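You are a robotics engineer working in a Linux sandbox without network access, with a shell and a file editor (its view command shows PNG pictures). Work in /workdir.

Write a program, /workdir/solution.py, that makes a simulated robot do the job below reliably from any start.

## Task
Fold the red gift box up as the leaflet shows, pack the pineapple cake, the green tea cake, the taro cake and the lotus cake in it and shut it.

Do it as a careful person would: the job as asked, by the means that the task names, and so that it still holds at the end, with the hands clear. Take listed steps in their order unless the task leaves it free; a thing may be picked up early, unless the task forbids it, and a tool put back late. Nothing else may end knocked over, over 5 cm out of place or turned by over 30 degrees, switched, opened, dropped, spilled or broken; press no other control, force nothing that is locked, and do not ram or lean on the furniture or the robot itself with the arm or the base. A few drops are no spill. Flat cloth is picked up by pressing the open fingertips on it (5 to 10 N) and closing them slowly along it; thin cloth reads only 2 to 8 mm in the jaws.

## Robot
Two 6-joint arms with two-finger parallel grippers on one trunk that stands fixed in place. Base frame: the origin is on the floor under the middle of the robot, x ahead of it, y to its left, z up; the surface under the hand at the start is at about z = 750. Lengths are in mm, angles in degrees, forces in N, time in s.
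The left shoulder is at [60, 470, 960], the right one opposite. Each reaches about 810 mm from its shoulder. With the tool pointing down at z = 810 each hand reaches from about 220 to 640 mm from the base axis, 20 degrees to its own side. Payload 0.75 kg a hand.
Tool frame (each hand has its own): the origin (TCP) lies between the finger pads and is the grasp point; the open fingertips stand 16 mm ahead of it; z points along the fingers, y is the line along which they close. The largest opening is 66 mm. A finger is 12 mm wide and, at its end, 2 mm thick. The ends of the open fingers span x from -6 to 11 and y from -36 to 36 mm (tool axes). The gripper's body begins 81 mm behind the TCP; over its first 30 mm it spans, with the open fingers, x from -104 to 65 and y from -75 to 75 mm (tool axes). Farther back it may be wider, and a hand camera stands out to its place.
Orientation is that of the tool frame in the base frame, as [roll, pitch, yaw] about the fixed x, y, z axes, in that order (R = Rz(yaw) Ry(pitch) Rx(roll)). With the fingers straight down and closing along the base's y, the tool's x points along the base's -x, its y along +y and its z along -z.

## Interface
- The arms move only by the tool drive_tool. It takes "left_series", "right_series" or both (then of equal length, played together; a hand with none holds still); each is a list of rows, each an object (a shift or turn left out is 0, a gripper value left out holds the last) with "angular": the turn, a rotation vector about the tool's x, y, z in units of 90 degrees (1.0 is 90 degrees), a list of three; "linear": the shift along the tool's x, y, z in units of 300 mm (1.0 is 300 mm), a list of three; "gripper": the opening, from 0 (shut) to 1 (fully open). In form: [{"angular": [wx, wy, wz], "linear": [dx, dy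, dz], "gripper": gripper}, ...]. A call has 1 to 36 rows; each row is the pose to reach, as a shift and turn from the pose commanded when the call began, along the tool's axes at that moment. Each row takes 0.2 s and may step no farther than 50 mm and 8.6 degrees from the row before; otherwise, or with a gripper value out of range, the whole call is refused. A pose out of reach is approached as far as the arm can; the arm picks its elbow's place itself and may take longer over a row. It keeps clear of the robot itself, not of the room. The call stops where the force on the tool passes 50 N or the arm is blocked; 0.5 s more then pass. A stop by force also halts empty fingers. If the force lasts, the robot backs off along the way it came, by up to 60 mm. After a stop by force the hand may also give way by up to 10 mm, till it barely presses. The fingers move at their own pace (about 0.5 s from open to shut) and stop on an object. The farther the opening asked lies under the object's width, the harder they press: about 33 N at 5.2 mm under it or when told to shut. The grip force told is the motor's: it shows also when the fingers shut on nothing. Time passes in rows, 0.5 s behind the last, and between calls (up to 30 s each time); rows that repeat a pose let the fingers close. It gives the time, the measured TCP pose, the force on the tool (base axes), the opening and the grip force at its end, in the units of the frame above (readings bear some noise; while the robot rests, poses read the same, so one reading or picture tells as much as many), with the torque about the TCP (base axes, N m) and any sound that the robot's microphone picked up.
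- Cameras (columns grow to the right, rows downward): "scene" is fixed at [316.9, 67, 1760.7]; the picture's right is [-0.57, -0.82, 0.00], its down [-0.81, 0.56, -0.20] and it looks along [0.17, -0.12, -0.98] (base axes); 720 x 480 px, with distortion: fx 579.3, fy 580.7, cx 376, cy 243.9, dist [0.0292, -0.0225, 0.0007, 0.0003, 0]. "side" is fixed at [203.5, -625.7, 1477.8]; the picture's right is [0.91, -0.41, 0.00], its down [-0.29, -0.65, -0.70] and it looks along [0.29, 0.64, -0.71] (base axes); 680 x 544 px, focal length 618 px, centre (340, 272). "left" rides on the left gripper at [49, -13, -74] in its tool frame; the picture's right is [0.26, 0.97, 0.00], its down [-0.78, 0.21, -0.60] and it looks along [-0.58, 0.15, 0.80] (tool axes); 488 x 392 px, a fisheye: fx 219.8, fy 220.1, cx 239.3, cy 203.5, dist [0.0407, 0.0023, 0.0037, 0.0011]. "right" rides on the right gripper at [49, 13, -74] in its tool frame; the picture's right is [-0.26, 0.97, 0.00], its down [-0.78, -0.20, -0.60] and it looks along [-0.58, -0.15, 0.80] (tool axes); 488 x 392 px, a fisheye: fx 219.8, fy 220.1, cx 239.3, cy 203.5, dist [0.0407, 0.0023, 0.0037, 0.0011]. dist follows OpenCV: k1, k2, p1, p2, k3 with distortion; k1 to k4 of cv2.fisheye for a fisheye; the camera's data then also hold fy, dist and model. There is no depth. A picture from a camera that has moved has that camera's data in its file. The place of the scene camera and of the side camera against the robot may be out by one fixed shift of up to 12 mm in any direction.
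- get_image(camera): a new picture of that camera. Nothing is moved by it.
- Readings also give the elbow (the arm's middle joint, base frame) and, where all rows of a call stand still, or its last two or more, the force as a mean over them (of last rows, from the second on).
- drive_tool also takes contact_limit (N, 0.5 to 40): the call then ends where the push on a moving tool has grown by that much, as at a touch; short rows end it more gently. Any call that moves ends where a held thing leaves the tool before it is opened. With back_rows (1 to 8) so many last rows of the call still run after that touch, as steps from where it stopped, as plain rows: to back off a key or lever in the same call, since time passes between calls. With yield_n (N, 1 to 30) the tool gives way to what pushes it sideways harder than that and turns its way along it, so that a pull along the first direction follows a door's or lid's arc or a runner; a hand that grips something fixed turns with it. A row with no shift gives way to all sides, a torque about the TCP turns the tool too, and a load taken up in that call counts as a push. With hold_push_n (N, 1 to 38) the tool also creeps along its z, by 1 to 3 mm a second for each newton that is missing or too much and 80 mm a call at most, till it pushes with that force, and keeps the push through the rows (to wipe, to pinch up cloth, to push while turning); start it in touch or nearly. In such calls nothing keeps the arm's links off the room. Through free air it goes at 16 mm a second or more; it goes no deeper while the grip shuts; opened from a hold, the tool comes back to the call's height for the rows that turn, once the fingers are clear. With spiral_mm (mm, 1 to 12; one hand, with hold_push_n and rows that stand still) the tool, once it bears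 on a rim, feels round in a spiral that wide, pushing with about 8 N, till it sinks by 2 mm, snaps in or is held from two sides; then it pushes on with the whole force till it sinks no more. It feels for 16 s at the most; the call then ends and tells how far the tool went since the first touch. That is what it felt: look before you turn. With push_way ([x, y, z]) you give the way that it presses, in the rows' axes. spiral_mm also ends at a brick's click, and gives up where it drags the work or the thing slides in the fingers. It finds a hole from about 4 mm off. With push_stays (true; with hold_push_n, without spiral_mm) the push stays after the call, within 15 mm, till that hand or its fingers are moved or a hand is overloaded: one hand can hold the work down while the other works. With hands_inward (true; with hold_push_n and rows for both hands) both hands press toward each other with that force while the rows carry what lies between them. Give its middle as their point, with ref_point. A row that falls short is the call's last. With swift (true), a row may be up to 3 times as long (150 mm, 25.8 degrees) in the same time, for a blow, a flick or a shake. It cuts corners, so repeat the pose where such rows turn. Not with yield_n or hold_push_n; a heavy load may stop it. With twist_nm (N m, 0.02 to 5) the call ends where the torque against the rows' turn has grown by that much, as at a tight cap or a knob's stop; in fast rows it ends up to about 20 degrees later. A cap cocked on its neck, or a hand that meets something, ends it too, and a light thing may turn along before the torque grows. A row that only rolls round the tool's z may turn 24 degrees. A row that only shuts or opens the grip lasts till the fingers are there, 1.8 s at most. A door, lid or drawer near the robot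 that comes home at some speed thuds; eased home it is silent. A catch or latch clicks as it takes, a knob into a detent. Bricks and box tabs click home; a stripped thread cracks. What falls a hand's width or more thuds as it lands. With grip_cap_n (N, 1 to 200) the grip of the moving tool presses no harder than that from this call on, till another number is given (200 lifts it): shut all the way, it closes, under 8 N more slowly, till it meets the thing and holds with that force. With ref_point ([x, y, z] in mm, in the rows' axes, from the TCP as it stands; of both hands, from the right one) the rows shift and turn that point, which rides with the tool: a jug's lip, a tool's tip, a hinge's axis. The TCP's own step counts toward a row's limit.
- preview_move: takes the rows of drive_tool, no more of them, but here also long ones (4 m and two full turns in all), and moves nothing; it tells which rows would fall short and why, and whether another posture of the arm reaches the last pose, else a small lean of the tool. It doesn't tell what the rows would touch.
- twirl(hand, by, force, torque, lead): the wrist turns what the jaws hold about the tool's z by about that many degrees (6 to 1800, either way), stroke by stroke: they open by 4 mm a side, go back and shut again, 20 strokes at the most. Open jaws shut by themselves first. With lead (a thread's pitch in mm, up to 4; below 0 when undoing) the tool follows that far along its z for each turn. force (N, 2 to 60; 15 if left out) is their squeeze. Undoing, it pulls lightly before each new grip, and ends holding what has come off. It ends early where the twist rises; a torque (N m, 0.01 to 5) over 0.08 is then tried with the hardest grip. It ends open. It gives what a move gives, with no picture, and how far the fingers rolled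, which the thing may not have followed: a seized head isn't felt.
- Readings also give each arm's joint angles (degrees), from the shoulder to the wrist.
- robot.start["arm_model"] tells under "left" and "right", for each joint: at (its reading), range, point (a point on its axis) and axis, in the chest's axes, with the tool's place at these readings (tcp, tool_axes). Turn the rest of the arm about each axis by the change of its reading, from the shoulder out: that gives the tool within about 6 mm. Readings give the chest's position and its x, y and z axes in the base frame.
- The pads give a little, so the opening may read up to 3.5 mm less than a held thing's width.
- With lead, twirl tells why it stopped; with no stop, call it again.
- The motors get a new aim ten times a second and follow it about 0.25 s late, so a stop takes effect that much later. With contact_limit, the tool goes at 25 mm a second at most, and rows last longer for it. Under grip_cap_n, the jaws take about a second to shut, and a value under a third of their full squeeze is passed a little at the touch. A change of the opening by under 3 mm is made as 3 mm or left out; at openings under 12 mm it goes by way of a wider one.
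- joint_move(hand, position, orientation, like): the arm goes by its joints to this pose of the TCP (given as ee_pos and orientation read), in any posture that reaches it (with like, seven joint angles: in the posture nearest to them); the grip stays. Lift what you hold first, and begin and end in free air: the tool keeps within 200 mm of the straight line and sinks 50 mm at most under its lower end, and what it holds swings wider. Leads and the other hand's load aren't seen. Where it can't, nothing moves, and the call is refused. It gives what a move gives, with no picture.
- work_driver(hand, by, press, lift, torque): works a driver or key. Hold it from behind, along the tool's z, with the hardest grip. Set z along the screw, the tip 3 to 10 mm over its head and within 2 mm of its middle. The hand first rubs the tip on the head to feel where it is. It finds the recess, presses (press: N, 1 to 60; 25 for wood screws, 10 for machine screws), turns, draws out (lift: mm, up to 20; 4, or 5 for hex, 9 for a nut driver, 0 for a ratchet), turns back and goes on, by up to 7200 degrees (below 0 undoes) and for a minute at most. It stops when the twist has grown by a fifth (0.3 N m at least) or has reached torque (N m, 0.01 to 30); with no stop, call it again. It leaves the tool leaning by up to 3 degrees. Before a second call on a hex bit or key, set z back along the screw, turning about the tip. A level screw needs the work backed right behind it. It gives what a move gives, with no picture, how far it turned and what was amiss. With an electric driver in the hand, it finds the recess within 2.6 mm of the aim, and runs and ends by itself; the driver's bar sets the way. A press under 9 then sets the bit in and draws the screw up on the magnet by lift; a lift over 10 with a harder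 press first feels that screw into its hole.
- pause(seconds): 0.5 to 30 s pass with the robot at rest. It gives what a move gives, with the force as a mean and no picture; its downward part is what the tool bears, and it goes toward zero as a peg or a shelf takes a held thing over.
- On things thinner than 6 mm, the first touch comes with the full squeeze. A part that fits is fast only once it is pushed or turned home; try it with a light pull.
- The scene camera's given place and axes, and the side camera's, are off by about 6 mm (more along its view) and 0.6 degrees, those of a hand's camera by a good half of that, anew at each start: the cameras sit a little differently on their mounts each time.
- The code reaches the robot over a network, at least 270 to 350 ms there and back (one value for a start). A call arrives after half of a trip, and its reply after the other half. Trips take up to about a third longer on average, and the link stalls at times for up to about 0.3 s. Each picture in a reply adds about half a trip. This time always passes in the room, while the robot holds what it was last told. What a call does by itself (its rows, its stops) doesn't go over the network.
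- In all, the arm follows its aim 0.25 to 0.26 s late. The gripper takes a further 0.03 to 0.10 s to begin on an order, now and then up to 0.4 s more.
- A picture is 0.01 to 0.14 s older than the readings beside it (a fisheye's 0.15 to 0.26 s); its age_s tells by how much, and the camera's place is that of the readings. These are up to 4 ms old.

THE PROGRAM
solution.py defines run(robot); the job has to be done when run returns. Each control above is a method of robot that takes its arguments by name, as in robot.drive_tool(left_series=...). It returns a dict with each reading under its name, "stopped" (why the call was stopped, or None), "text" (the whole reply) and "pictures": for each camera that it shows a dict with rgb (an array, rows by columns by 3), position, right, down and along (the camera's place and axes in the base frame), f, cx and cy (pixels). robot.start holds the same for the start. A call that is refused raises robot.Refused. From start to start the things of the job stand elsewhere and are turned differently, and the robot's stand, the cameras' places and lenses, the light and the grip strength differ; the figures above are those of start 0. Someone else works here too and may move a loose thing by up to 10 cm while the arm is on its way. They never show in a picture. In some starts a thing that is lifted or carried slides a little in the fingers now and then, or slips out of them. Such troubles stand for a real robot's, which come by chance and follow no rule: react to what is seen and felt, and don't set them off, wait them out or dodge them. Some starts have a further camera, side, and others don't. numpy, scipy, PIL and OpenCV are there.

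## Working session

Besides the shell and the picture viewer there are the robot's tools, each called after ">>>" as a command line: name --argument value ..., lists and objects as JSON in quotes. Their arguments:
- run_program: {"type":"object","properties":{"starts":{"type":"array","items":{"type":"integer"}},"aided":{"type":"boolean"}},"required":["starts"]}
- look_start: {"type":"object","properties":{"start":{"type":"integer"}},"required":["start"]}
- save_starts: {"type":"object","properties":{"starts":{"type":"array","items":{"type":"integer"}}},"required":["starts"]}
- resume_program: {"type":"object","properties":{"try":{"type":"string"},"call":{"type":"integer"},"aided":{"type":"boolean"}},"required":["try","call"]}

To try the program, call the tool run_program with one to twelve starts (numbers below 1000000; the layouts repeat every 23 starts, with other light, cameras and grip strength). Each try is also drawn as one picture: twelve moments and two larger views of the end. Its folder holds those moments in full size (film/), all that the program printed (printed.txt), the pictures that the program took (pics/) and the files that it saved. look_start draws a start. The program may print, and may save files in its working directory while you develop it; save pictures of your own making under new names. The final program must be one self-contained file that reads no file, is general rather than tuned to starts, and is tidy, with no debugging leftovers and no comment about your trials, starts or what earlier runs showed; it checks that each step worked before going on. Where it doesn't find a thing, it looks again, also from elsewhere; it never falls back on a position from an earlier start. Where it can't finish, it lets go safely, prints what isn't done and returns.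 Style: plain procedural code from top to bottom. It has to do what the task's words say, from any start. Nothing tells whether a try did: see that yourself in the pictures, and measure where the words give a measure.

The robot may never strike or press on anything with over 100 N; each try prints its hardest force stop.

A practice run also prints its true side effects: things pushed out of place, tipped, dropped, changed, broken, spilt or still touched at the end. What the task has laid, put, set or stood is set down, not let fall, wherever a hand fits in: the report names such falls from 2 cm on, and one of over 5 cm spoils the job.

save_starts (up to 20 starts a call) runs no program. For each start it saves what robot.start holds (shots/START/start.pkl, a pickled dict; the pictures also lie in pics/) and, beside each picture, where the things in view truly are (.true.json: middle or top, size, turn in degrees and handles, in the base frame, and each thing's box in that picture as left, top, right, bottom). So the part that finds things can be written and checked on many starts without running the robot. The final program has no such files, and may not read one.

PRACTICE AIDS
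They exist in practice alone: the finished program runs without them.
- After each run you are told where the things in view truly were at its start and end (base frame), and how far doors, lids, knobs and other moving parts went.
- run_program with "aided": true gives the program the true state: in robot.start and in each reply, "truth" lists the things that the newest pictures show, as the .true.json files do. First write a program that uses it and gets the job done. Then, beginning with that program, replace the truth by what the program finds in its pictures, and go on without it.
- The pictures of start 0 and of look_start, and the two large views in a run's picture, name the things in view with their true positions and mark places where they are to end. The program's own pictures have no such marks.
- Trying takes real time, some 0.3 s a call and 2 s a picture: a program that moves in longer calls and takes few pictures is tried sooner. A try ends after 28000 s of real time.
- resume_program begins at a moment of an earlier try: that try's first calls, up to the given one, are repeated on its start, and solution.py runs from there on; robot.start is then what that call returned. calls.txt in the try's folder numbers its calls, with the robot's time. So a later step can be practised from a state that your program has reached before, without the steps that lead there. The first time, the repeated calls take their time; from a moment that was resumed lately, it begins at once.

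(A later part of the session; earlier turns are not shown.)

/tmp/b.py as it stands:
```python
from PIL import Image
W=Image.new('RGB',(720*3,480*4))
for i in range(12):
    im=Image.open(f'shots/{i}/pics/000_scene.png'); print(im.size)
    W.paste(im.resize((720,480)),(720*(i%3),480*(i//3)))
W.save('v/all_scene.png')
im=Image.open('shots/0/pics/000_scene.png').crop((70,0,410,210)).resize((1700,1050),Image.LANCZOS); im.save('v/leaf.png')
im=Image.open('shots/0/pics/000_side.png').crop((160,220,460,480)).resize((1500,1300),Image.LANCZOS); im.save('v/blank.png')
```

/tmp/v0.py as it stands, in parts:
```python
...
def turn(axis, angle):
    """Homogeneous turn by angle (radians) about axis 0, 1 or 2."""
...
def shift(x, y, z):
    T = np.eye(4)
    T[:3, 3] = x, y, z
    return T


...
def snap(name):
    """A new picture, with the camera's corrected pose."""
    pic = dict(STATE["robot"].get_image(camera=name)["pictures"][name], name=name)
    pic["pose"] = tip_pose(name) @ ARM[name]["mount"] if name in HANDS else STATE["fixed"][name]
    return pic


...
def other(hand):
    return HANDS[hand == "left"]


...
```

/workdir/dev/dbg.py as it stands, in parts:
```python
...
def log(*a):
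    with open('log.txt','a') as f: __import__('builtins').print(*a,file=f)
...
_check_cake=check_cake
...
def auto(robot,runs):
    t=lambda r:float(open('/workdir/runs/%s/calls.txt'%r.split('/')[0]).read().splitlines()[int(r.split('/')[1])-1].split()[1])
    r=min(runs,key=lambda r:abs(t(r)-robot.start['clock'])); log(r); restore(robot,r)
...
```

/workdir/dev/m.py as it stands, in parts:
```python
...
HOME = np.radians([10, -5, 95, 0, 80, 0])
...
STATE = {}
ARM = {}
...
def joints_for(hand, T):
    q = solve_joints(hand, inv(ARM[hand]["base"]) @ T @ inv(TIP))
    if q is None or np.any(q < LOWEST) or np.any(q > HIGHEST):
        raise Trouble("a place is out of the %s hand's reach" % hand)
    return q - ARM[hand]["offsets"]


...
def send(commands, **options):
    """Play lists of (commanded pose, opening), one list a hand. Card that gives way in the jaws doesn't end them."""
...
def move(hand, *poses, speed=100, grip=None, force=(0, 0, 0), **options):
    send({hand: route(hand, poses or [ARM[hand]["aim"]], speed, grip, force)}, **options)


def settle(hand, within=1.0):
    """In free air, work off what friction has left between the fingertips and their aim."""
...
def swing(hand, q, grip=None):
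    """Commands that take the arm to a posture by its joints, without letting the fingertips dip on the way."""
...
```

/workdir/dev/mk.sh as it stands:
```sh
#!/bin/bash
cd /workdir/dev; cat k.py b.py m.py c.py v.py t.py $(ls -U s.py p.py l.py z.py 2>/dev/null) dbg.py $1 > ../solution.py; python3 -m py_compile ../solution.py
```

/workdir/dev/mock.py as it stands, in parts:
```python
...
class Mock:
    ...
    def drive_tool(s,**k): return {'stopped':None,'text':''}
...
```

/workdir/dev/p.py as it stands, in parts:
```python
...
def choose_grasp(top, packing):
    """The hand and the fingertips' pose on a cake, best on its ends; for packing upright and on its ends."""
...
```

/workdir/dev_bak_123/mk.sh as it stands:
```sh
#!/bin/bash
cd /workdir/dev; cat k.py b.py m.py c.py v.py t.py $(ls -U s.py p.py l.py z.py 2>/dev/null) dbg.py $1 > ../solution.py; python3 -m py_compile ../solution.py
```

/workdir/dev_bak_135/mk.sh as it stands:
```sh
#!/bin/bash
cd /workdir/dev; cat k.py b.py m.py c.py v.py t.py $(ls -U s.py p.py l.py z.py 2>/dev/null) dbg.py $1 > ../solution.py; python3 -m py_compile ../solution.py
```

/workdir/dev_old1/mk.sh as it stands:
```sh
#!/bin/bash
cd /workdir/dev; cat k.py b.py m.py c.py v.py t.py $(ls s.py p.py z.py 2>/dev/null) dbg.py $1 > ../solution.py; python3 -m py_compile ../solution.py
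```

View /workdir/v/m.png

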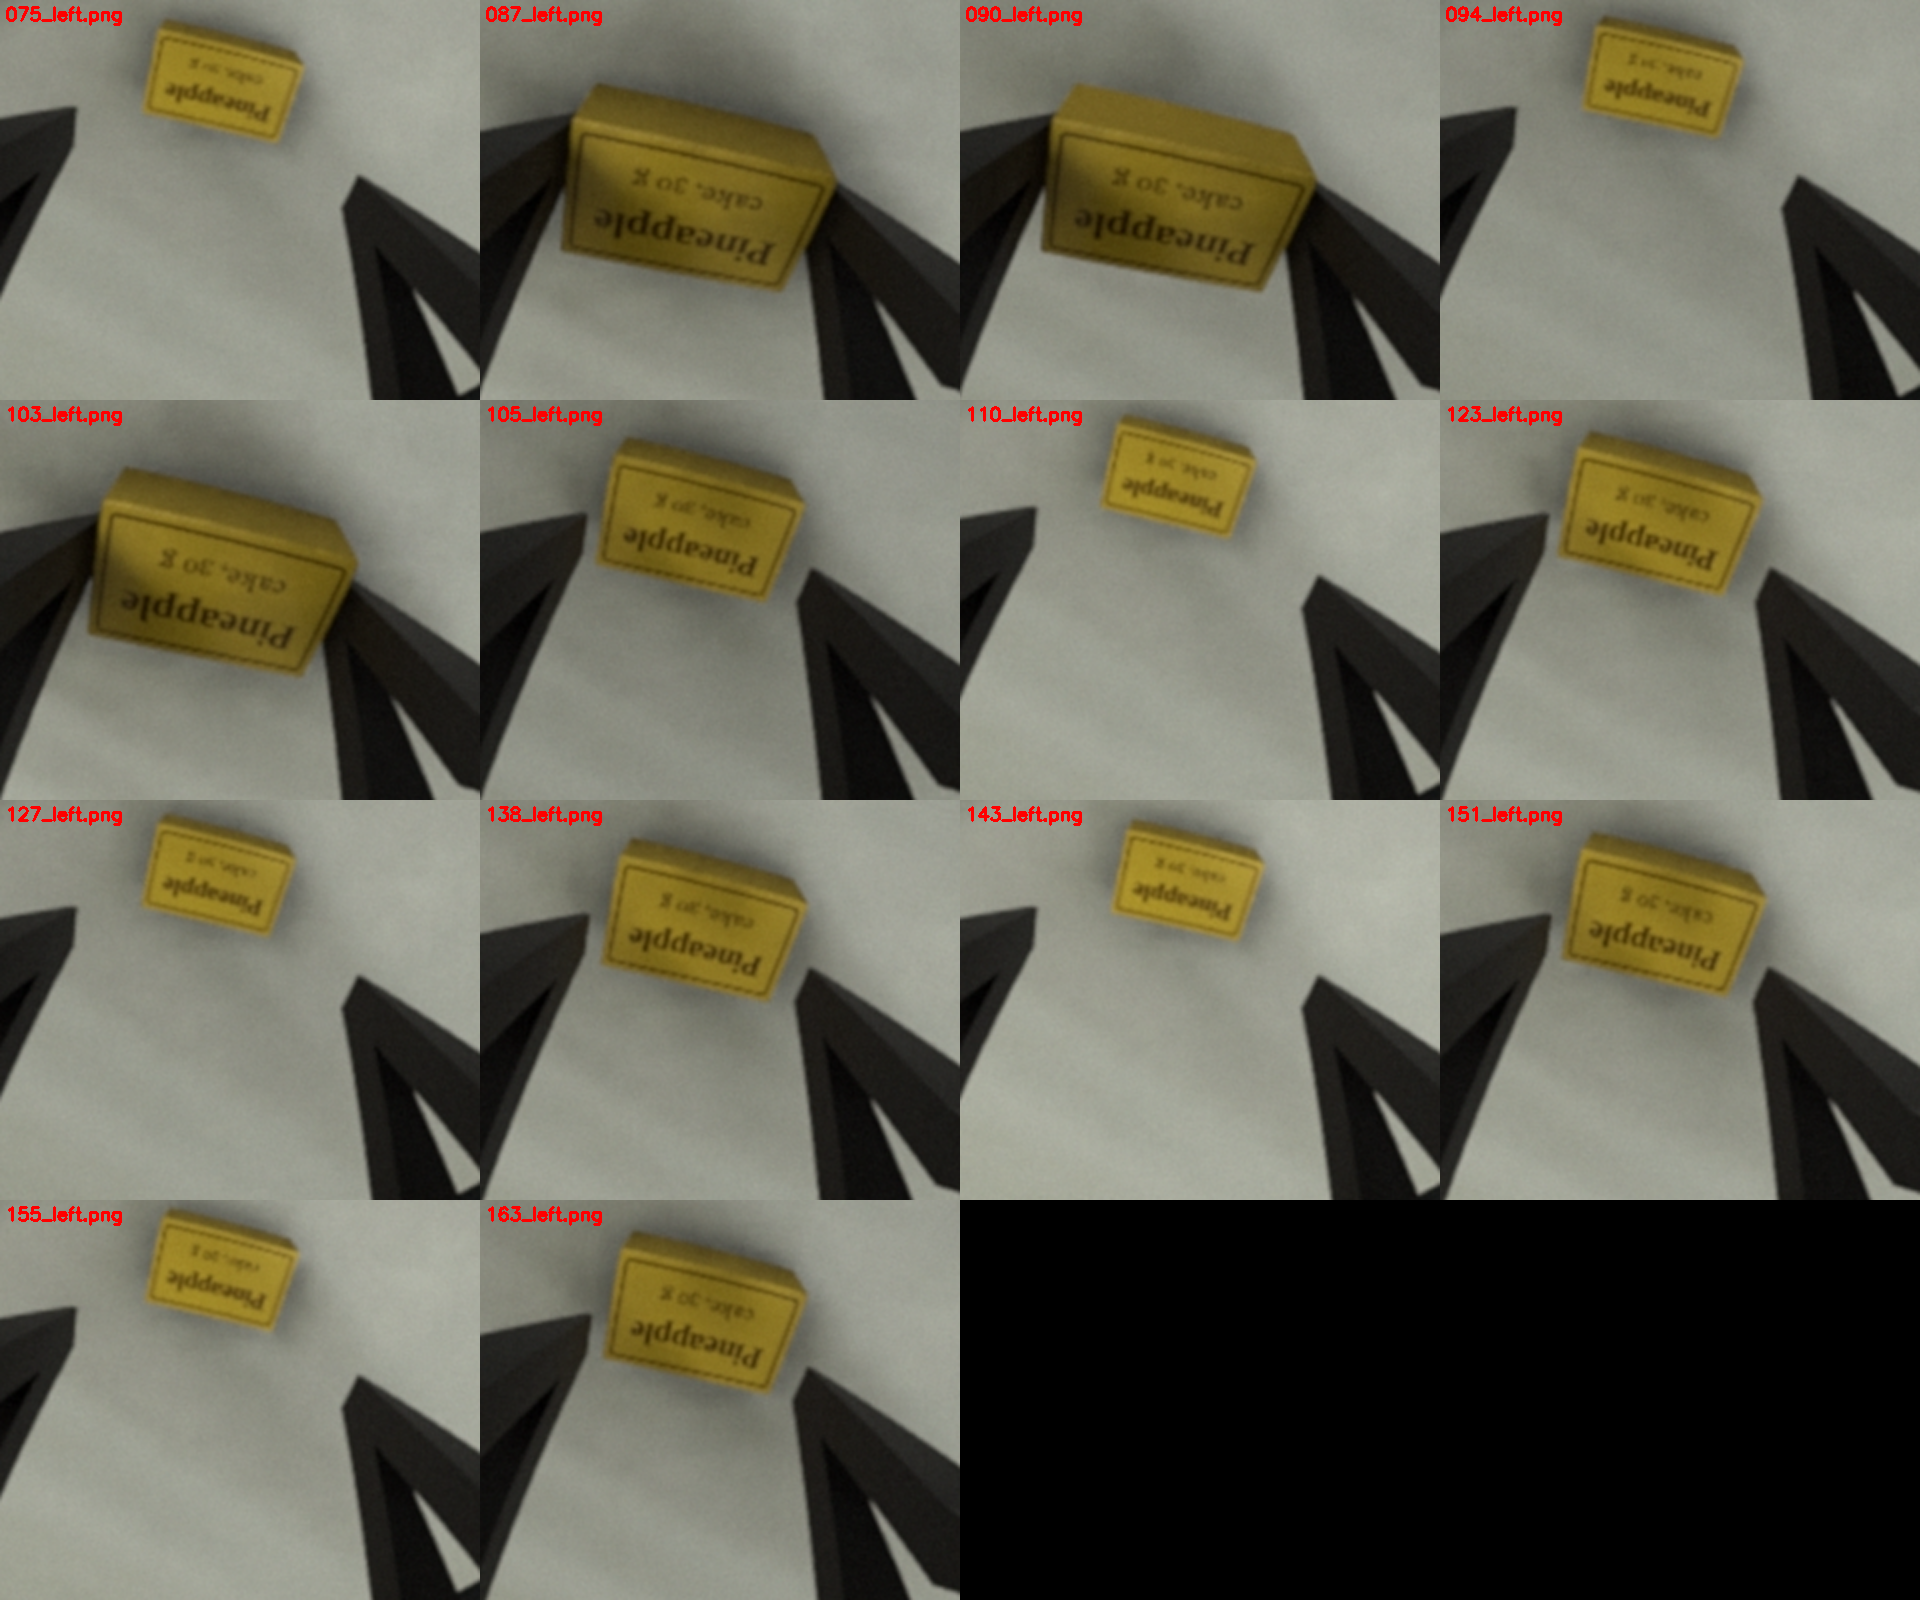

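```bash
cd /workdir/runs; for r in 185* 175* 177* 112* 113* 114* 115*; do echo $r; grep -v "^   !" $r/log.txt | cut -c1-420 | head -24; done
```

```text
185_start1041
168_start1041/54
  near pineapple [518.8 205. ]
p n 30 1.5/2x16 1.5/3x2 1.9/2x10 1.9/3x2
empty 1.9/0 1.9/0 1.9/0 1.9/0
  near green tea [593.1 124.8]
g n 30 1.0/3x13 1.0/4x17
empty 2.0/0 2.0/0 2.0/0 2.0/0
  near taro [ 373.8 -387.4]
t n 30 0.9/1x1 1.5/1x2 1.5/2x13 1.9/2x10 1.9/3x4
empty 1.9/0 1.9/0 1.9/0 1.9/0
  near lotus [ 610.2 -352.7]
l n 30 1.5/1x1 1.5/2x15 1.9/2x9 1.9/3x5
empty 1.9/0 1.9/0 1.9/0 1.9/0
CHECKPOINT end call 714
175_start1049
168_start1049/54
  near pineapple [357.1 190. ]
W 54.00000000000001 0.5/4
200 1 1:0.5/4>0.5/3>0.5/3 1:0.5/3>0.5/3>0.5/4 2:0.8/6>0.8/6>0.8/5 2:1.0/7>1.0/7>1.0/7 3:1.2/11>1.2/10>1.2/11 3:1.0/9>1.2/8>1.2/9 4:1.5/12>1.5/12>1.5/11 4:1.5/12>1.5/12>1.5/12
200 2 1:0.5/3>0.5/3>0.5/3 1:0.5/3>0.5/3>0.5/3 2:0.8/5>0.8/6>0.8/5 2:1.0/8>1.0/8>1.0/8 3:1.0/9>1.0/9>1.0/9 3:1.0/9>1.0/9>1.0/9 4:1.5/11>1.5/12>1.5/11 4:1.5/12>1.5/12>1.5/12
1.5 1 1:0.5/4>0.5/3>0.5/3 1:0.0/1>0.0/1>0.0/1 2:0.2/3>0.5/2>0.5/2 2:0.5/3>0.5/3>0.5/3 3:0.5/3>0.5/3>0.5/3 3:0.5/4>0.5/3>0.5/3 4:0.5/4>0.5/4>0.5/4 4:0.0/1>0.0/1>0.0/1
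1.5 2 1:0.5/3>0.5/3>0.5/2 1:0.5/3>0.5/3>0.5/3 2:0.5/3>0.5/3>0.5/3 2:0.5/3>0.5/3>0.5/4 3:0.5/3>0.5/3>0.5/3 3:0.0/1>0.0/1>0.0/1 4:0.5/3>0.5/2>0.5/3 4:0.5/3>0.5/3>0.5/4
CHECKPOINT end call 66
177_start1041
168_start1041/54
  near pineapple [518.8 205. ]
p 66 1 2(1.2)53.1/0 3(5.1)0.7/0 4(1.7)46.9/0 5(5.6)0.0/0 6(2.0)41.9/0 7(6.0)0.7/0 8(2.4)34.6/0 10(2.8)29.7/0
p 66 1.5 2(1.2)54.1/0 3(5.4)0.0/6 4(1.6)47.9/0 5(5.6)0.0/0 6(2.1)41.6/0 7(6.2)0.0/12 8(2.8)32.0/0 10(2.8)30.0/0
p 66 3 2(1.6)50.2/0 3(5.4)0.0/0 4(1.6)48.2/0 5(5.6)0.7/0 6(2.0)41.9/0 7(6.0)0.0/0 8(2.6)32.7/0 10(2.8)29.7/0
p 66 6 2(1.7)50.5/0 3(5.2)0.0/0 4(1.6)47.9/0 5(5.8)0.0/7 6(2.0)41.9/0 7(6.4)0.0/7 8(2.4)35.6/0 10(2.7)28.7/0
p 66 1.5 2(1.2)54.1/1 3(2.2)52.1/3 4(1.6)52.1/2 5(2.8)52.1/3 6(2.0)52.1/3 7(3.0)52.1/4 8(2.9)49.2/12c 10(2.8)48.5/1 14(3.7)48.5/1
p 66 1.5 2(1.2)54.1/0 3(2.4)48.5/1 4(1.6)48.8/2 5(2.9)48.5/1 6(2.0)48.5/1 7(3.4)48.5/1 8(2.4)48.5/1 10(2.8)48.5/2 14(3.9)48.5/1
p 66 1.5 2(1.2)54.1/0 3(2.6)48.5/1 4(1.6)48.8/3 5(2.8)48.5/1 6(2.0)48.5/1 7(3.3)48.5/2 8(2.4)48.5/2 10(2.8)48.5/1 14(3.5)48.5/1
  near taro [ 370.6 -389.8]
t 64 1.5 2(1.4)52.5/5 3(2.2)52.5/2 4(1.6)51.8/4 5(2.4)52.5/2 6(2.0)51.8/4 7(3.0)51.8/3 8(2.5)52.1/4 10(2.7)52.1/3 14(3.6)52.5/2
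t 64 1.5 2(1.2)52.8/3 3(2.2)52.1/3 4(1.6)52.8/2 5(2.6)52.1/3 6(2.0)52.1/3 7(2.8)52.5/2 8(2.4)52.1/3 10(2.8)52.8/1 14(3.5)52.5/2
t 64 1.5 2(1.2)53.5/3 3(2.2)52.5/2 4(1.6)51.8/3 5(2.6)52.5/2 6(2.0)52.1/2 7(3.0)52.8/2 8(2.4)52.5/2 10(2.8)51.8/3 14(3.7)52.5/2
CHECKPOINT end call 72
112_start13
> survey {'left': np.int64(8), 'right': np.int64(8), 'scene': np.int64(1), 'side': np.int64(1)} call 44
found (4s, 8 pics) p[556. 210.] err [-4.8 -5.4] 0  g[365. 318.] err [-2.4 -1.3] -1  t[ 361. -259.] err [-5.  -0.3] 0  l[ 497. -407.] err [-5.6 -1.8] -1 
  near pineapple [560. 214.] err [-1.1 -0.7] 0 
pineapple 54 2 0.0:54.0/0.3,0.1 0.5:52.8/4.4,4.7 1.0:53.2/3.1,2.8 1.5:53.4/3.0,3.0 2.0:53.4/2.1,2.6 2.5:53.4/2.2,1.8 1.0:53.2/0.1,0.0 0.5:54.1/0.0,0.0
Traceback (most recent call last):
  File "solution.py", line 1803, in run
    try: main(robot)
         ~~~~^^^^^^^
  File "solution.py", line 1859, in main
    c=choose_grasp(top,k%2==0) or choose_grasp(top,False)
      ~~~~~~~~~~~~^^^^^^^^^^^^
  File "solution.py", line 1323, in choose_grasp
    q = joints_for(hand, T)
  File "solution.py", line 289, in joints_for
    raise Trouble("a place is out of the %s hand's reach %s" % (hand, q is not None and np.degrees(q)))
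<run_path>.Trouble: a place is out of the left hand's reach [  12.    22.6  145.7  127.2   31.9 -165.5]

CHECKPOINT end call 86
112_start28
> survey {'left': np.int64(8), 'right': np.int64(8), 'scene': np.int64(1), 'side': np.int64(1)} call 44
found (7s, 8 pics) p[471. 271.] err [-1.8 -5.1] 1  g[385. 318.] err [-0.6 -5.9] 0  t[ 288. -255.] err [ 1.2 -1.5] 0  l[ 537. -145.] err [-0.  -1.9] 0 
  near pineapple [474. 276.] err [ 0.8 -0.4] 1 
pineapple 54 2 0.0:53.7/2.7,2.1 0.5:53.9/0.2,0.5 1.0:51.3/27.5,27.4 1.5:53.7/2.6,1.8 2.0:53.0/11.6,4.3 2.5:53.6/3.2,3.1 1.0:53.6/3.1,3.5 0.5:54.6/0.1,0.0
  near green tea [386. 323.] err [ 0.1 -1. ] 0 
green tea 33 200 0.0:33.0/1.6,1.1 0.5:31.3/29.1,28.7 1.0:31.3/29.2,29.4 1.5:32.5/6.8,6.8 2.0:32.1/8.3,8.7 2.5:32.0/12.1,11.4 1.0:31.3/29.7,29.9 0.5:32.8/1.4,1.7
  near taro [ 291. -254.] err [ 3.6 -1.1] 0 
taro 54 200 0.0:54.1/0.1,0.4 0.5:53.9/0.0,0.4 1.0:51.3/27.1,26.8 1.5:51.3/28.6,28.5 2.0:52.9/6.6,7.6 2.5:52.9/7.2,7.7 1.0:51.3/26.6,26.6 0.5:53.7/1.0,1.9
  near lotus [ 537. -144.] err [ 0.2 -0.8] 0 
lotus 33 2 0.0:32.6/2.6,2.7 0.5:32.3/5.8,5.7 1.0:32.6/3.7,4.1 1.5:32.5/4.7,4.1 2.0:32.6/4.1,3.1 2.5:32.5/4.4,4.3 1.0:30.9/28.2,28.1 0.5:32.0/10.0,9.7
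CHECKPOINT end call 201
112_start5
> survey {'left': np.int64(8), 'right': np.int64(8), 'scene': np.int64(1), 'side': np.int64(1)} call 44
found (6s, 8 pics) p[472. 274.] err [-0.9 -1.6] 0  g[386. 322.] err [ 0.3 -1.6] 1  t[ 288. -253.] err [ 1.5 -0.1] 2  l[ 538. -143.] err [ 0.8 -0.3] 0 
  near pineapple [474. 276.] err [1. 0.] 0 
pineapple 54 2 0.0:54.1/0.4,0.4 0.5:51.9/2.9,2.4 1.0:51.8/2.4,2.3 1.5:52.4/1.7,2.1 2.0:51.7/0.1,0.1 2.5:51.7/0.0,0.0 1.0:51.7/0.0,0.1 0.5:51.7/0.0,0.1
  near green tea [385. 322.] err [-0.5 -2.3] 0 
green tea 33 200 0.0:32.9/0.6,0.6 0.5:31.6/4.9,4.7 1.0:32.2/2.4,2.6 1.5:32.1/2.7,2.9 2.0:32.0/2.9,3.5 2.5:31.6/4.9,5.1 1.0:32.2/2.4,2.1 0.5:32.6/1.2,1.6
  near taro [ 286. -252.] err [-1.   0.9] 0 
taro 54 200 0.0:54.1/0.0,0.0 0.5:53.3/0.7,0.9 1.0:51.7/3.5,3.0 1.5:51.5/3.8,3.1 2.0:52.1/2.1,2.2 2.5:51.9/2.5,2.8 1.0:53.1/0.6,0.4 0.5:53.4/0.6,0.8
  near lotus [ 537. -143.] err [0.5 0. ] 0 
lotus 33 2 0.0:32.4/1.3,1.0 0.5:32.0/1.5,1.7 1.0:31.8/2.0,2.4 1.5:31.6/2.4,2.7 2.0:31.5/3.2,2.9 2.5:31.5/2.9,3.4 1.0:32.0/1.7,1.2 0.5:32.5/0.0,0.1
CHECKPOINT end call 194
113_start28
113_start5
113_start74
114_start28
> survey {'left': np.int64(8), 'right': np.int64(8), 'scene': np.int64(1), 'side': np.int64(1)} call 44
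found (9s, 8 pics) p[470. 272.] err [-2.9 -4.2] 0  g[385. 319.] err [-0.9 -4.9] 0  t[ 288. -255.] err [ 1.2 -1.5] 0  l[ 537. -144.] err [ 0.  -0.7] 0 
  near pineapple [473. 276.] err [-0.2  0.4] 0 
pineapple 54 200 2.0:52.9/8,9 2.0:52.9/8,8 2.0:52.9/8,8 2.5:52.9/8,8 2.5:52.9/8,8 2.5:52.9/8,7 3.0:52.5/10,11 3.0:52.5/11,11 3.0:52.5/10,11 3.5:52.4/13,13
  near green tea [386. 323.] err [ 0.1 -1. ] 0 
green tea 33 200 2.0:32.1/9,9 2.0:32.1/8,9 2.0:32.1/10,9 2.0:32.1/9,9 2.3:32.1/9,9 2.3:32.1/11,11 2.3:32.1/9,9 2.6:32.1/9,10 2.6:32.1/9,10 2.6:32.0/12,12
  near taro [ 288. -251.] err [0.7 1.6] 1 
taro 54 200 2.0:52.0/0,0 2.0:52.0/0,0 2.0:52.0/0,0 2.5:51.0/0,0 2.5:51.0/0,0 2.5:51.0/0,0 3.0:51.0/0,0 3.0:51.0/0,0 3.0:51.0/0,0 3.5:50.0/0,0
  near lotus [ 538. -143.] err [ 1.1 -0.3] 0 
lotus 33 200 2.0:32.1/8,8 2.0:32.1/9,8 2.0:32.1/8,8 2.0:32.1/9,9 2.3:32.1/8,8 2.3:32.1/8,7 2.3:32.0/8,9 2.6:32.0/9,9 2.6:32.0/10,9 2.6:32.0/9,9
CHECKPOINT end call 264
114_start5
> survey {'left': np.int64(8), 'right': np.int64(8), 'scene': np.int64(1), 'side': np.int64(1)} call 44
found (6s, 8 pics) p[472. 274.] err [-0.9 -1.6] 0  g[386. 322.] err [ 0.3 -1.6] 1  t[ 288. -253.] err [ 1.3 -0. ] 1  l[ 538. -143.] err [ 0.8 -0.3] 0 
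  near pineapple [474. 277.] err [0.9 1. ] 0 
pineapple 54 200 2.0:52.5/2,2 2.0:52.5/2,1 2.0:52.5/1,1 2.5:51.8/3,3 2.5:51.6/4,4 2.5:51.8/3,3 3.0:51.7/2,3 3.0:51.6/3,3 3.0:51.6/3,3 3.5:51.6/3,3
  near green tea [385. 323.] err [-0.8 -1.4] 0 
green tea 33 200 2.0:31.8/4,4 2.0:31.9/3,4 2.0:31.9/3,4 2.0:31.9/3,3 2.3:30.2/0,0 2.3:31.0/0,0 2.3:31.0/0,0 2.6:30.0/0,0 2.6:30.0/0,0 2.6:30.0/0,0
  near taro [ 289. -255.] err [ 1.8 -1.8] 1 
taro 54 200 2.0:52.5/2,1 2.0:52.5/2,1 2.0:52.4/1,2 2.5:51.8/3,3 2.5:51.4/4,4 2.5:51.8/2,3 3.0:51.7/3,3 3.0:51.6/3,3 3.0:51.6/3,3 3.5:51.6/3,3
  near lotus [ 537. -143.] err [0.5 0. ] 0 
lotus 33 200 2.0:31.5/3,3 2.0:31.7/2,2 2.0:31.6/3,3 2.0:31.5/3,3 2.3:31.5/3,2 2.3:31.1/0,0 2.3:31.0/0,0 2.6:30.0/0,0 2.6:30.0/0,0 2.6:30.0/0,0
CHECKPOINT end call 266
115_start5
> survey {'left': np.int64(8), 'right': np.int64(8), 'scene': np.int64(1), 'side': np.int64(1)} call 44
found (6s, 8 pics) p[470. 275.] err [-3.  -0.8] 1  g[384. 322.] err [-1.7 -2. ] 0  t[ 288. -253.] err [ 1.3 -0. ] 1  l[ 538. -143.] err [ 0.8 -0.3] 0 
  near pineapple [474. 277.] err [1.  0.9] 0 
pineapple 54 200 3.0:51.8/2,2 3.0:51.7/3,3 3.0:51.6/3,3 3.0:51.6/3,4 3.0:51.6/3,3 4.0:50.2/5,4 4.0:50.7/2,2 5.0:49.8/4,4
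  near green tea [386. 327.] err [0.1 3.1] 0 
green tea 54 200 3.0:52.1/4,4 3.0:52.2/4,4 3.0:52.2/4,4 3.0:52.2/3,4 3.0:52.2/3,4 4.0:50.2/0,0 4.0:50.0/0,0 5.0:48.6/0,0
  near taro [ 289. -254.] err [ 2.4 -1. ] 0 
taro 54 200 3.0:51.8/2,3 3.0:51.7/3,3 3.0:51.6/3,3 3.0:51.6/3,3 3.0:51.6/4,3 4.0:50.1/4,4 4.0:50.7/2,2 5.0:49.3/4,5
  near lotus [ 538. -142.] err [1.1 0.8] 1 
lotus 54 200 3.0:51.8/3,3 3.0:51.8/3,3 3.0:51.7/3,3 3.0:51.8/4,3 3.0:51.6/2,3 4.0:50.2/5,5 4.0:51.0/4,3 5.0:49.7/6,0
CHECKPOINT end call 302grep: 113_start28/log.txt: No such file or directory
grep: 113_start5/log.txt: No such file or directory
grep: 113_start74/log.txt: No such file or directory
```

```bash
cd /workdir/dev
cat > e73.py <<'E'
import collections
def main(robot):
    auto(robot,RUNS); global note; _n=note; R=[]
    def note(r): R.append(r); return _n(r)
    for name in ('pineapple','green tea','taro','lotus'):
        top,size=STATE['cakes'][name]; h,grasp=choose_grasp(top,False)
        send({h: swing(h, joints_for(h, top@grasp@shift(0,0,-80)), 66), other(h): swing(other(h), HOME)}); settle(h,2)
        fit=_check_cake(snap(h),name,top[:2,3]); seen=fit[1]@turn(2,np.pi*(fit[1][:2,0]@top[:2,0]<0))
        W=round(np.abs(grasp[:2,1])@size[:2])
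        def s(r): return '%.1f/%.1f%s%s'%(W-r[h+'_grip_width'],r[h+'_finger_force'],'C'*('crack' in r['text']),'S'*bool(r['stopped']))
        out=[]
        move(h,seen@grasp@shift(0,0,-28)); settle(h)
        for i in range(10):
            move(h,seen@grasp@shift(0,0,-(i%3)),speed=40); R.clear(); o=''
            for under in range(1,6):
                move(h,grip=W-under); F=(STATE['reply'][h+'_finger_force']+note(robot.pause(seconds=0.5))[h+'_finger_force'])/2
                o+='%d:%.1f '%(under,F)
                if F>1.1: break
                move(h,grip=66)
            move(h,shift(0,0,10)@seen@grasp); o+='>'+s(R[-1]); move(h,seen@grasp@shift(0,0,-(i%3)-1),speed=30); move(h,grip=66)
            if any(set('CS')&set(s(r)) for r in R): o+=' !!'+'>'.join(map(s,R[:-1]))
            out.append(o)
            if any('C' in s(r) for r in R): break
        log(name[0],W,' | '.join(out))
        move(h,seen@grasp@shift(0,0,-80),grip=66)
import sys
RUNS=[RUN]
E
cat > mkr.sh <<'E'
#!/bin/bash
# mkr.sh eN.py RUN/call : build with RUNS=[RUN]
sed "s#^RUNS=\[RUN\]#RUNS=['$2']#" $1 > etmp.py && ./mk.sh etmp.py && echo built
E
chmod +x mkr.sh; ./mkr.sh e73.py 186_start1056/54; for r in 186_start1056 186_start1060 168_start1041 168_start1049 186_start1059 186_start1053; do sed -n 54p ../runs/$r/calls.txt; ls ../runs/$r/54.ck; done
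```

```text
built
54 99.6 s get_image
../runs/186_start1056/54.ck
54 99.5 s get_image
../runs/186_start1060/54.ck
54 96.4 s get_image
../runs/168_start1041/54.ck
54 103.6 s get_image
../runs/168_start1049/54.ck
54 99.1 s get_image
../runs/186_start1059/54.ck
54 96.8 s get_image
../runs/186_start1053/54.ck
```

>>> resume_program --try "186_start1056" --call 54

```text
start 1056: the program ran to its end; ended at 560 s after 329 calls; force stops 0; side effects: none; picture: runs/190_start1056/film.png
truly, at the start (base frame, mm): red gift box middle [356.0, 37.0, 748.0], turned -89.0 degrees; pineapple cake middle [311.0, 292.0, 757.0], turned -75.0 degrees; red gift box inside top [360.0, 37.0, 749.0], turned -89.0 degrees; green tea cake middle [508.0, 268.0, 757.0], turned 103.0 degrees; taro cake middle [426.0, -216.0, 757.0], turned -149.0 degrees; lotus cake middle [440.0, -311.0, 757.0], turned -125.0 degrees; red gift box left inner wall middle [352.0, 211.0, 748.0], turned to 0.0 degrees (shut 90.0, open 0.0); red gift box left wall top middle [353.0, 182.0, 748.0], turned to 0.0 degrees (shut 90.0, open 0.0); red gift box left outer wall middle [354.0, 152.0, 748.0], turned to -0.0 degrees (shut 90.0, open 0.0); red gift box left back ear middle [433.0, 147.0, 748.0], turned to 0.0 degrees (shut 90.0, open 0.0); red gift box left front ear middle [275.0, 144.0, 748.0], turned to -0.0 degrees (shut 90.0, open 0.0); red gift box left lid wing middle [515.0, 137.0, 748.0], turned to 0.0 degrees (shut 90.0, open 0.0); red gift box right inner wall middle [360.0, -137.0, 748.0], turned to 0.0 degrees (shut 90.0, open 0.0); red gift box right wall top middle [359.0, -108.0, 748.0], turned to 0.0 degrees (shut 90.0, open 0.0); red gift box right outer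 wall middle [359.0, -78.0, 748.0], turned to -0.0 degrees (shut 90.0, open 0.0); red gift box right front ear middle [280.0, -73.0, 748.0], turned to -0.0 degrees (shut 90.0, open 0.0)
truly, at the end (base frame, mm): red gift box middle [356.0, 37.0, 748.0], turned -89.0 degrees; pineapple cake middle [310.0, 293.0, 757.0], turned -75.0 degrees; red gift box inside top [360.0, 37.0, 749.0], turned -89.0 degrees; green tea cake middle [506.0, 270.0, 757.0], turned 104.0 degrees; taro cake middle [424.0, -218.0, 757.0], turned -149.0 degrees; lotus cake middle [443.0, -313.0, 757.0], turned -124.0 degrees; red gift box right inner wall middle [360.0, -137.0, 748.0], turned to 0.0 degrees (shut 90.0, open 0.0); red gift box right wall top middle [359.0, -108.0, 748.0], turned to 0.0 degrees (shut 90.0, open 0.0); red gift box right back ear middle [438.0, -70.0, 748.0], turned to 0.0 degrees (shut 90.0, open 0.0); red gift box right outer wall middle [359.0, -78.0, 748.0], turned to -0.0 degrees (shut 90.0, open 0.0); red gift box right lid wing middle [519.0, -56.0, 748.0], turned to 0.0 degrees (shut 90.0, open 0.0); red gift box right front ear middle [280.0, -73.0, 748.0], turned to -0.0 degrees (shut 90.0, open 0.0); red gift box back wall middle [437.0, 39.0, 748.0], turned to -0.0 degrees (shut 90.0, open 0.0); red gift box lid middle [516.0, 41.0, 748.0], turned to -0.0 degrees (shut 90.0, open 0.0); red gift box left inner wall middle [352.0, 211.0, 748.0], turned to 0.0 degrees (shut 90.0, open 0.0); red gift box tuck flap middle [591.0, 42.0, 748.0], turned to -0.0 degrees (shut 90.0, open 0.0)
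truly, parts that move: red gift box left inner wall turns from 90 (shut) to 0 (open) degrees: 0 at the start, 0 to 0 on the way, 0 at the end; red gift box left wall top turns from 90 (shut) to 0 (open) degrees: 0 at the start, 0 to 0 on the way, 0 at the end; red gift box left outer wall turns from 90 (shut) to 0 (open) degrees: -0 at the start, -0 to -0 on the way, -0 at the end; red gift box left back ear turns from 90 (shut) to 0 (open) degrees: 0 at the start, 0 to 0 on the way, 0 at the end; red gift box left front ear turns from 90 (shut) to 0 (open) degrees: -0 at the start, -0 to -0 on the way, -0 at the end; red gift box left lid wing turns from 90 (shut) to 0 (open) degrees: 0 at the start, 0 to 0 on the way, 0 at the end; red gift box right inner wall turns from 90 (shut) to 0 (open) degrees: 0 at the start, 0 to 0 on the way, 0 at the end; red gift box right wall top turns from 90 (shut) to 0 (open) degrees: 0 at the start, 0 to 0 on the way, 0 at the end
```

```bash
cd /workdir/dev; cut -c1-700 ../runs/190*/log.txt; ./mkr.sh e73.py 186_start1060/54
```

```text
186_start1056/54
p 54 1:6.2 >1.5/6.5 | 1:2.6 >0.7/2.3 | 1:6.2 >1.5/5.4 | 1:2.3 >0.7/2.7 | 1:6.0 >1.5/5.5 | 1:2.4 >0.7/2.8 | 1:5.8 >1.5/6.0 | 1:2.4 >0.7/2.5 | 1:5.8 >1.5/5.4 | 1:2.6 >0.7/2.9
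g 54 1:26.9 >2.8/26.1 | 1:26.7 >2.8/26.5 | 1:26.4 >2.8/26.6 | 1:26.6 >2.8/26.4 | 1:26.5 >2.8/26.7 | 1:26.4 >2.8/26.8 | 1:7.0 >1.1/7.1 | 1:2.0 >0.4/1.7 | 1:2.8 >0.4/2.7 | 1:26.4 >2.8/27.0
t 54 1:5.9 >1.5/6.2 | 1:2.6 >0.7/2.1 | 1:6.2 >1.5/6.4 | 1:2.5 >0.7/3.0 | 1:6.3 >1.4/5.7 | 1:2.5 >0.7/2.6 | 1:5.9 >1.5/6.2 | 1:2.4 >0.7/2.6 | 1:5.8 >1.5/5.9 | 1:2.4 >0.7/2.6
l 54 1:0.1 2:0.4 3:5.9 >3.3/6.2 | 1:0.2 2:0.9 3:2.2 >2.5/2.6 | 1:0.3 2:1.1 >2.3/0.7 | 1:0.0 2:0.5 3:6.3 >3.3/6.1 | 1:0.1 2:0.8 3:1.9 >2.5/2.3 | 1:0.2 2:0.9 3:2.2 >2.5/2.4 | 1:0.3 2:0.2 3:6.2 >3.3/6.7 | 1:0.1 2:0.8 3:2.3 >2.5/2.5 | 1:0.1 2:0.9 3:2.6 >2.5/2.1 | 1:0.2 2:0.1 3:6.5 >3.3/6.6
CHECKPOINT end call 324
built
```

>>> resume_program --try "186_start1060" --call 54

```text
start 1060: the program ran to its end; ended at 427 s after 230 calls; force stops 0; side effects: cake lotus broken; picture: runs/191_start1060/film.png
truly, at the start (base frame, mm): red gift box middle [396.0, 18.0, 743.0], turned -35.0 degrees; pineapple cake middle [324.0, 535.0, 752.0], turned -56.0 degrees; red gift box inside top [398.0, 21.0, 744.0], turned -35.0 degrees; green tea cake middle [367.0, 406.0, 752.0], turned -96.0 degrees; taro cake middle [414.0, -206.0, 752.0], turned 29.0 degrees; lotus cake middle [595.0, -188.0, 752.0], turned 42.0 degrees; red gift box left front ear middle [262.0, 16.0, 743.0], turned to -0.0 degrees (shut 90.0, open 0.0); red gift box front wall middle [349.0, -47.0, 743.0], turned to 0.0 degrees (shut 90.0, open 0.0); red gift box left outer wall middle [302.0, 85.0, 743.0], turned to -0.0 degrees (shut 90.0, open 0.0); red gift box left wall top middle [278.0, 102.0, 743.0], turned to 0.0 degrees (shut 90.0, open 0.0); red gift box right front ear middle [438.0, -109.0, 743.0], turned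 to -0.0 degrees (shut 90.0, open 0.0); red gift box left lid wing middle [411.0, 205.0, 743.0], turned to 0.0 degrees (shut 90.0, open 0.0); red gift box left inner wall middle [254.0, 119.0, 743.0], turned to 0.0 degrees (shut 90.0, open 0.0); red gift box right outer wall middle [490.0, -49.0, 743.0], turned to -0.0 degrees (shut 90.0, open 0.0); red gift box left back ear middle [353.0, 145.0, 743.0], turned to 0.0 degrees (shut 90.0, open 0.0); red gift box back wall middle [443.0, 84.0, 743.0], turned to -0.0 degrees (shut 90.0, open 0.0)
truly, at the end (base frame, mm): red gift box middle [396.0, 18.0, 743.0], turned -35.0 degrees; pineapple cake middle [321.0, 536.0, 752.0], turned -56.0 degrees; red gift box inside top [398.0, 21.0, 744.0], turned -35.0 degrees; green tea cake middle [375.0, 404.0, 752.0], turned -96.0 degrees; taro cake middle [412.0, -209.0, 752.0], turned 30.0 degrees; lotus cake middle [594.0, -185.0, 752.0], turned 42.0 degrees; red gift box right inner wall middle [538.0, -83.0, 743.0], turned to 0.0 degrees (shut 90.0, open 0.0); red gift box right wall top middle [514.0, -66.0, 743.0], turned to 0.0 degrees (shut 90.0, open 0.0); red gift box right front ear middle [438.0, -109.0, 743.0], turned to -0.0 degrees (shut 90.0, open 0.0); red gift box right outer wall middle [490.0, -49.0, 743.0], turned to -0.0 degrees (shut 90.0, open 0.0); red gift box right back ear middle [530.0, 20.0, 743.0], turned to 0.0 degrees (shut 90.0, open 0.0); red gift box front wall middle [349.0, -47.0, 743.0], turned to 0.0 degrees (shut 90.0, open 0.0); red gift box right lid wing middle [567.0, 93.0, 743.0], turned to 0.0 degrees (shut 90.0, open 0.0); red gift box back wall middle [443.0, 84.0, 743.0], turned to -0.0 degrees (shut 90.0, open 0.0); red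 gift box lid middle [488.0, 148.0, 743.0], turned to -0.0 degrees (shut 90.0, open 0.0); leaflet middle [741.0, 151.0, 874.0], turned -80.0 degrees
truly, parts that move: red gift box left front ear turns from 90 (shut) to 0 (open) degrees: -0 at the start, -0 to -0 on the way, -0 at the end; red gift box front wall turns from 90 (shut) to 0 (open) degrees: 0 at the start, 0 to 0 on the way, 0 at the end; red gift box left outer wall turns from 90 (shut) to 0 (open) degrees: -0 at the start, -0 to -0 on the way, -0 at the end; red gift box left wall top turns from 90 (shut) to 0 (open) degrees: 0 at the start, 0 to 0 on the way, 0 at the end; red gift box right front ear turns from 90 (shut) to 0 (open) degrees: -0 at the start, -0 to -0 on the way, -0 at the end; red gift box left lid wing turns from 90 (shut) to 0 (open) degrees: 0 at the start, 0 to 0 on the way, 0 at the end; red gift box left inner wall turns from 90 (shut) to 0 (open) degrees: 0 at the start, 0 to 0 on the way, 0 at the end; red gift box right outer wall turns from 90 (shut) to 0 (open) degrees: -0 at the start, -0 to -0 on the way, -0 at the end
```

```bash
cd /workdir/dev; cut -c1-700 ../runs/191*/log.txt
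```

```text
186_start1060/54
p 54 1:6.2 >1.3/5.3 | 1:2.2 >0.8/2.5 | 1:6.3 >1.3/6.0 | 1:2.5 >0.8/2.2 | 1:6.0 >1.3/5.9 | 1:2.5 >0.8/2.4 | 1:6.1 >1.3/6.1 | 1:2.7 >0.8/2.8 | 1:6.1 >1.3/6.0 | 1:2.5 >0.8/2.6
   ! 145 stopped in row 2 (left hand): the held thing left the tool; the commanded pose is now the measured one
g 54 1:26.7 >2.7/26.6 | 1:26.2 >2.7/26.4 | 1:26.7 >2.7/26.3 | 1:26.6 >2.7/27.0 | 1:26.5 >2.7/26.9 | 1:26.7 >2.7/26.5 !!2.7/26.3S>2.7/27.0>2.7/26.4>2.7/26.5>2.7/26.4 | 1:25.9 >2.7/26.5 | 1:26.6 >2.7/27.2 | 1:26.5 >2.7/26.4 | 1:26.5 >2.7/26.2
t 54 1:6.3 >1.3/6.2 | 1:2.2 >0.8/2.6 | 1:6.0 >1.3/6.0 | 1:2.5 >0.8/2.0 | 1:6.3 >1.3/6.6 | 1:2.5 >0.8/2.4 | 1:6.4 >1.3/5.9 | 1:2.3 >0.5/2.4 | 1:6.3 >1.3/6.9 | 1:2.7 >0.8/2.6
   ! 241 heard: crack
   ! 241 stopped in row 2 (right hand): the held thing left the tool; the commanded pose is now the measured one
l 33 1:0.1 2:0.1 3:0.4 4:0.1 5:0.7 >-32.9/0.0 !!0.9/0.1>0.9/0.0>-32.9/0.0>1.9/0.1>1.9/0.0>-32.9/0.0>2.8/0.6>2.8/0.2>-32.9/0.0>6.8/23.1CS>3.6/0.1>3.6/0.0>-32.9/0.1>4.6/1.0>4.6/0.4>-32.9/0.1>-32.9/0.0>-32.9/0.1
CHECKPOINT end call 249
```

```bash
cd /workdir/dev
cat > e74.py <<'E'
def main(robot):
    auto(robot,RUNS); rb=STATE['robot']
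    for name in ('green tea','taro'):
        top,size=STATE['cakes'][name]; h,grasp=choose_grasp(top,False)
        send({h: swing(h, joints_for(h, top@grasp@shift(0,0,-80)), 66), other(h): swing(other(h), HOME)}); settle(h,2)
        fit=_check_cake(snap(h),name,top[:2,3]); seen=fit[1]@turn(2,np.pi*(fit[1][:2,0]@top[:2,0]<0))
        W=round(np.abs(grasp[:2,1])@size[:2])
        def s(r): return '%.1f/%.1f%s%s'%(W-r[h+'_grip_width'],r[h+'_finger_force'],'C'*('crack' in r['text']),'S'*bool(r['stopped']))
        move(h,seen@grasp@shift(0,0,-28)); settle(h); move(h,seen@grasp,speed=40); settle(h)
        sg=[1]
        def raw(gs,moving,**k):
            rows=[({} if g is None else {'gripper':g/66}) for g in gs]
            if moving:
                sg[0]*=-1
                for i,r in enumerate(rows): r['linear']=[0,0,sg[0]*1.2*(i%2==0)/300]
                if len(rows)%2==0: sg[0]*=-1
            t=STATE['reply']['clock']; r=note(robot.drive_tool(**{h+'_series':rows},**k)); return r,r['clock']-t
        g=W-1
        V={'1pure':(66,[g],0),'1mov':(66,[g],1),'2mov':(66,[g,g],1),'2pure':(66,[g,g],0),'rampmov':(66,[g+9,g+6,g+3,g],1),'ramppure':(66,[g+9,g+6,g+3,g],0),'3mov':(g+3.2,[g],1),'3pure':(g+3.2,[g],0),'7mov':(g+7,[g],1),'7pure':(g+7,[g],0)}
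        for k,(g0,gs,m) in V.items():
            out=[]
            for i in range(4):
                raw([66],0)
                if g0!=66: raw([g0],0)
                r,t=raw(gs,m); r2=note(robot.pause(seconds=0.5)); r3,_=raw([None,None],1)
                out.append('(%.1f)%s>%s>%s'%(t,s(r),s(r2),s(r3)))
            log(name[0],k,*out)
            if 'C' in ''.join(out): break
        raw([66],0); ARM[h]['grip']=66
        move(h,seen@grasp@shift(0,0,-80),grip=66)
RUNS=[RUN]
E
./mkr.sh e74.py 186_start1060/54
```

```text
built
```

>>> resume_program --try "186_start1060" --call 54

```text
start 1060: the program ran to its end; ended at 596 s after 372 calls; force stops 0; side effects: none; picture: runs/192_start1060/film.png
truly, at the start (base frame, mm): red gift box middle [396.0, 18.0, 743.0], turned -35.0 degrees; pineapple cake middle [324.0, 535.0, 752.0], turned -56.0 degrees; red gift box inside top [398.0, 21.0, 744.0], turned -35.0 degrees; green tea cake middle [367.0, 406.0, 752.0], turned -96.0 degrees; taro cake middle [414.0, -206.0, 752.0], turned 29.0 degrees; lotus cake middle [595.0, -188.0, 752.0], turned 42.0 degrees; red gift box left front ear middle [262.0, 16.0, 743.0], turned to -0.0 degrees (shut 90.0, open 0.0); red gift box front wall middle [349.0, -47.0, 743.0], turned to 0.0 degrees (shut 90.0, open 0.0); red gift box left outer wall middle [302.0, 85.0, 743.0], turned to -0.0 degrees (shut 90.0, open 0.0); red gift box left wall top middle [278.0, 102.0, 743.0], turned to 0.0 degrees (shut 90.0, open 0.0); red gift box right front ear middle [438.0, -109.0, 743.0], turned to -0.0 degrees (shut 90.0, open 0.0); red gift box left lid wing middle [411.0, 205.0, 743.0], turned to 0.0 degrees (shut 90.0, open 0.0); red gift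 box left inner wall middle [254.0, 119.0, 743.0], turned to 0.0 degrees (shut 90.0, open 0.0); red gift box right outer wall middle [490.0, -49.0, 743.0], turned to -0.0 degrees (shut 90.0, open 0.0); red gift box left back ear middle [353.0, 145.0, 743.0], turned to 0.0 degrees (shut 90.0, open 0.0); red gift box back wall middle [443.0, 84.0, 743.0], turned to -0.0 degrees (shut 90.0, open 0.0)
truly, at the end (base frame, mm): red gift box middle [396.0, 18.0, 743.0], turned -35.0 degrees; pineapple cake middle [324.0, 535.0, 752.0], turned -56.0 degrees; red gift box inside top [398.0, 21.0, 744.0], turned -35.0 degrees; green tea cake middle [366.0, 406.0, 752.0], turned -99.0 degrees; taro cake middle [412.0, -209.0, 752.0], turned 30.0 degrees; lotus cake middle [595.0, -188.0, 752.0], turned 42.0 degrees; red gift box right front ear middle [438.0, -109.0, 743.0], turned to -0.0 degrees (shut 90.0, open 0.0); red gift box front wall middle [349.0, -47.0, 743.0], turned to 0.0 degrees (shut 90.0, open 0.0); red gift box right wall top middle [514.0, -66.0, 743.0], turned to 0.0 degrees (shut 90.0, open 0.0); red gift box right outer wall middle [490.0, -49.0, 743.0], turned to -0.0 degrees (shut 90.0, open 0.0); red gift box right inner wall middle [538.0, -83.0, 743.0], turned to 0.0 degrees (shut 90.0, open 0.0); red gift box right back ear middle [530.0, 20.0, 743.0], turned to 0.0 degrees (shut 90.0, open 0.0); red gift box left front ear middle [262.0, 16.0, 743.0], turned to -0.0 degrees (shut 90.0, open 0.0); red gift box back wall middle [443.0, 84.0, 743.0], turned to -0.0 degrees (shut 90.0, open 0.0); red gift box left outer wall middle [302.0, 85.0, 743.0], turned to -0.0 degrees (shut 90.0, open 0.0); red gift box left wall top middle [278.0, 102.0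, 743.0], turned to 0.0 degrees (shut 90.0, open 0.0)
truly, parts that move: red gift box left front ear turns from 90 (shut) to 0 (open) degrees: -0 at the start, -0 to -0 on the way, -0 at the end; red gift box front wall turns from 90 (shut) to 0 (open) degrees: 0 at the start, 0 to 0 on the way, 0 at the end; red gift box left outer wall turns from 90 (shut) to 0 (open) degrees: -0 at the start, -0 to -0 on the way, -0 at the end; red gift box left wall top turns from 90 (shut) to 0 (open) degrees: 0 at the start, 0 to 0 on the way, 0 at the end; red gift box right front ear turns from 90 (shut) to 0 (open) degrees: -0 at the start, -0 to -0 on the way, -0 at the end; red gift box left lid wing turns from 90 (shut) to 0 (open) degrees: 0 at the start, 0 to 0 on the way, 0 at the end; red gift box left inner wall turns from 90 (shut) to 0 (open) degrees: 0 at the start, 0 to 0 on the way, 0 at the end; red gift box right outer wall turns from 90 (shut) to 0 (open) degrees: -0 at the start, -0 to -0 on the way, -0 at the end
```

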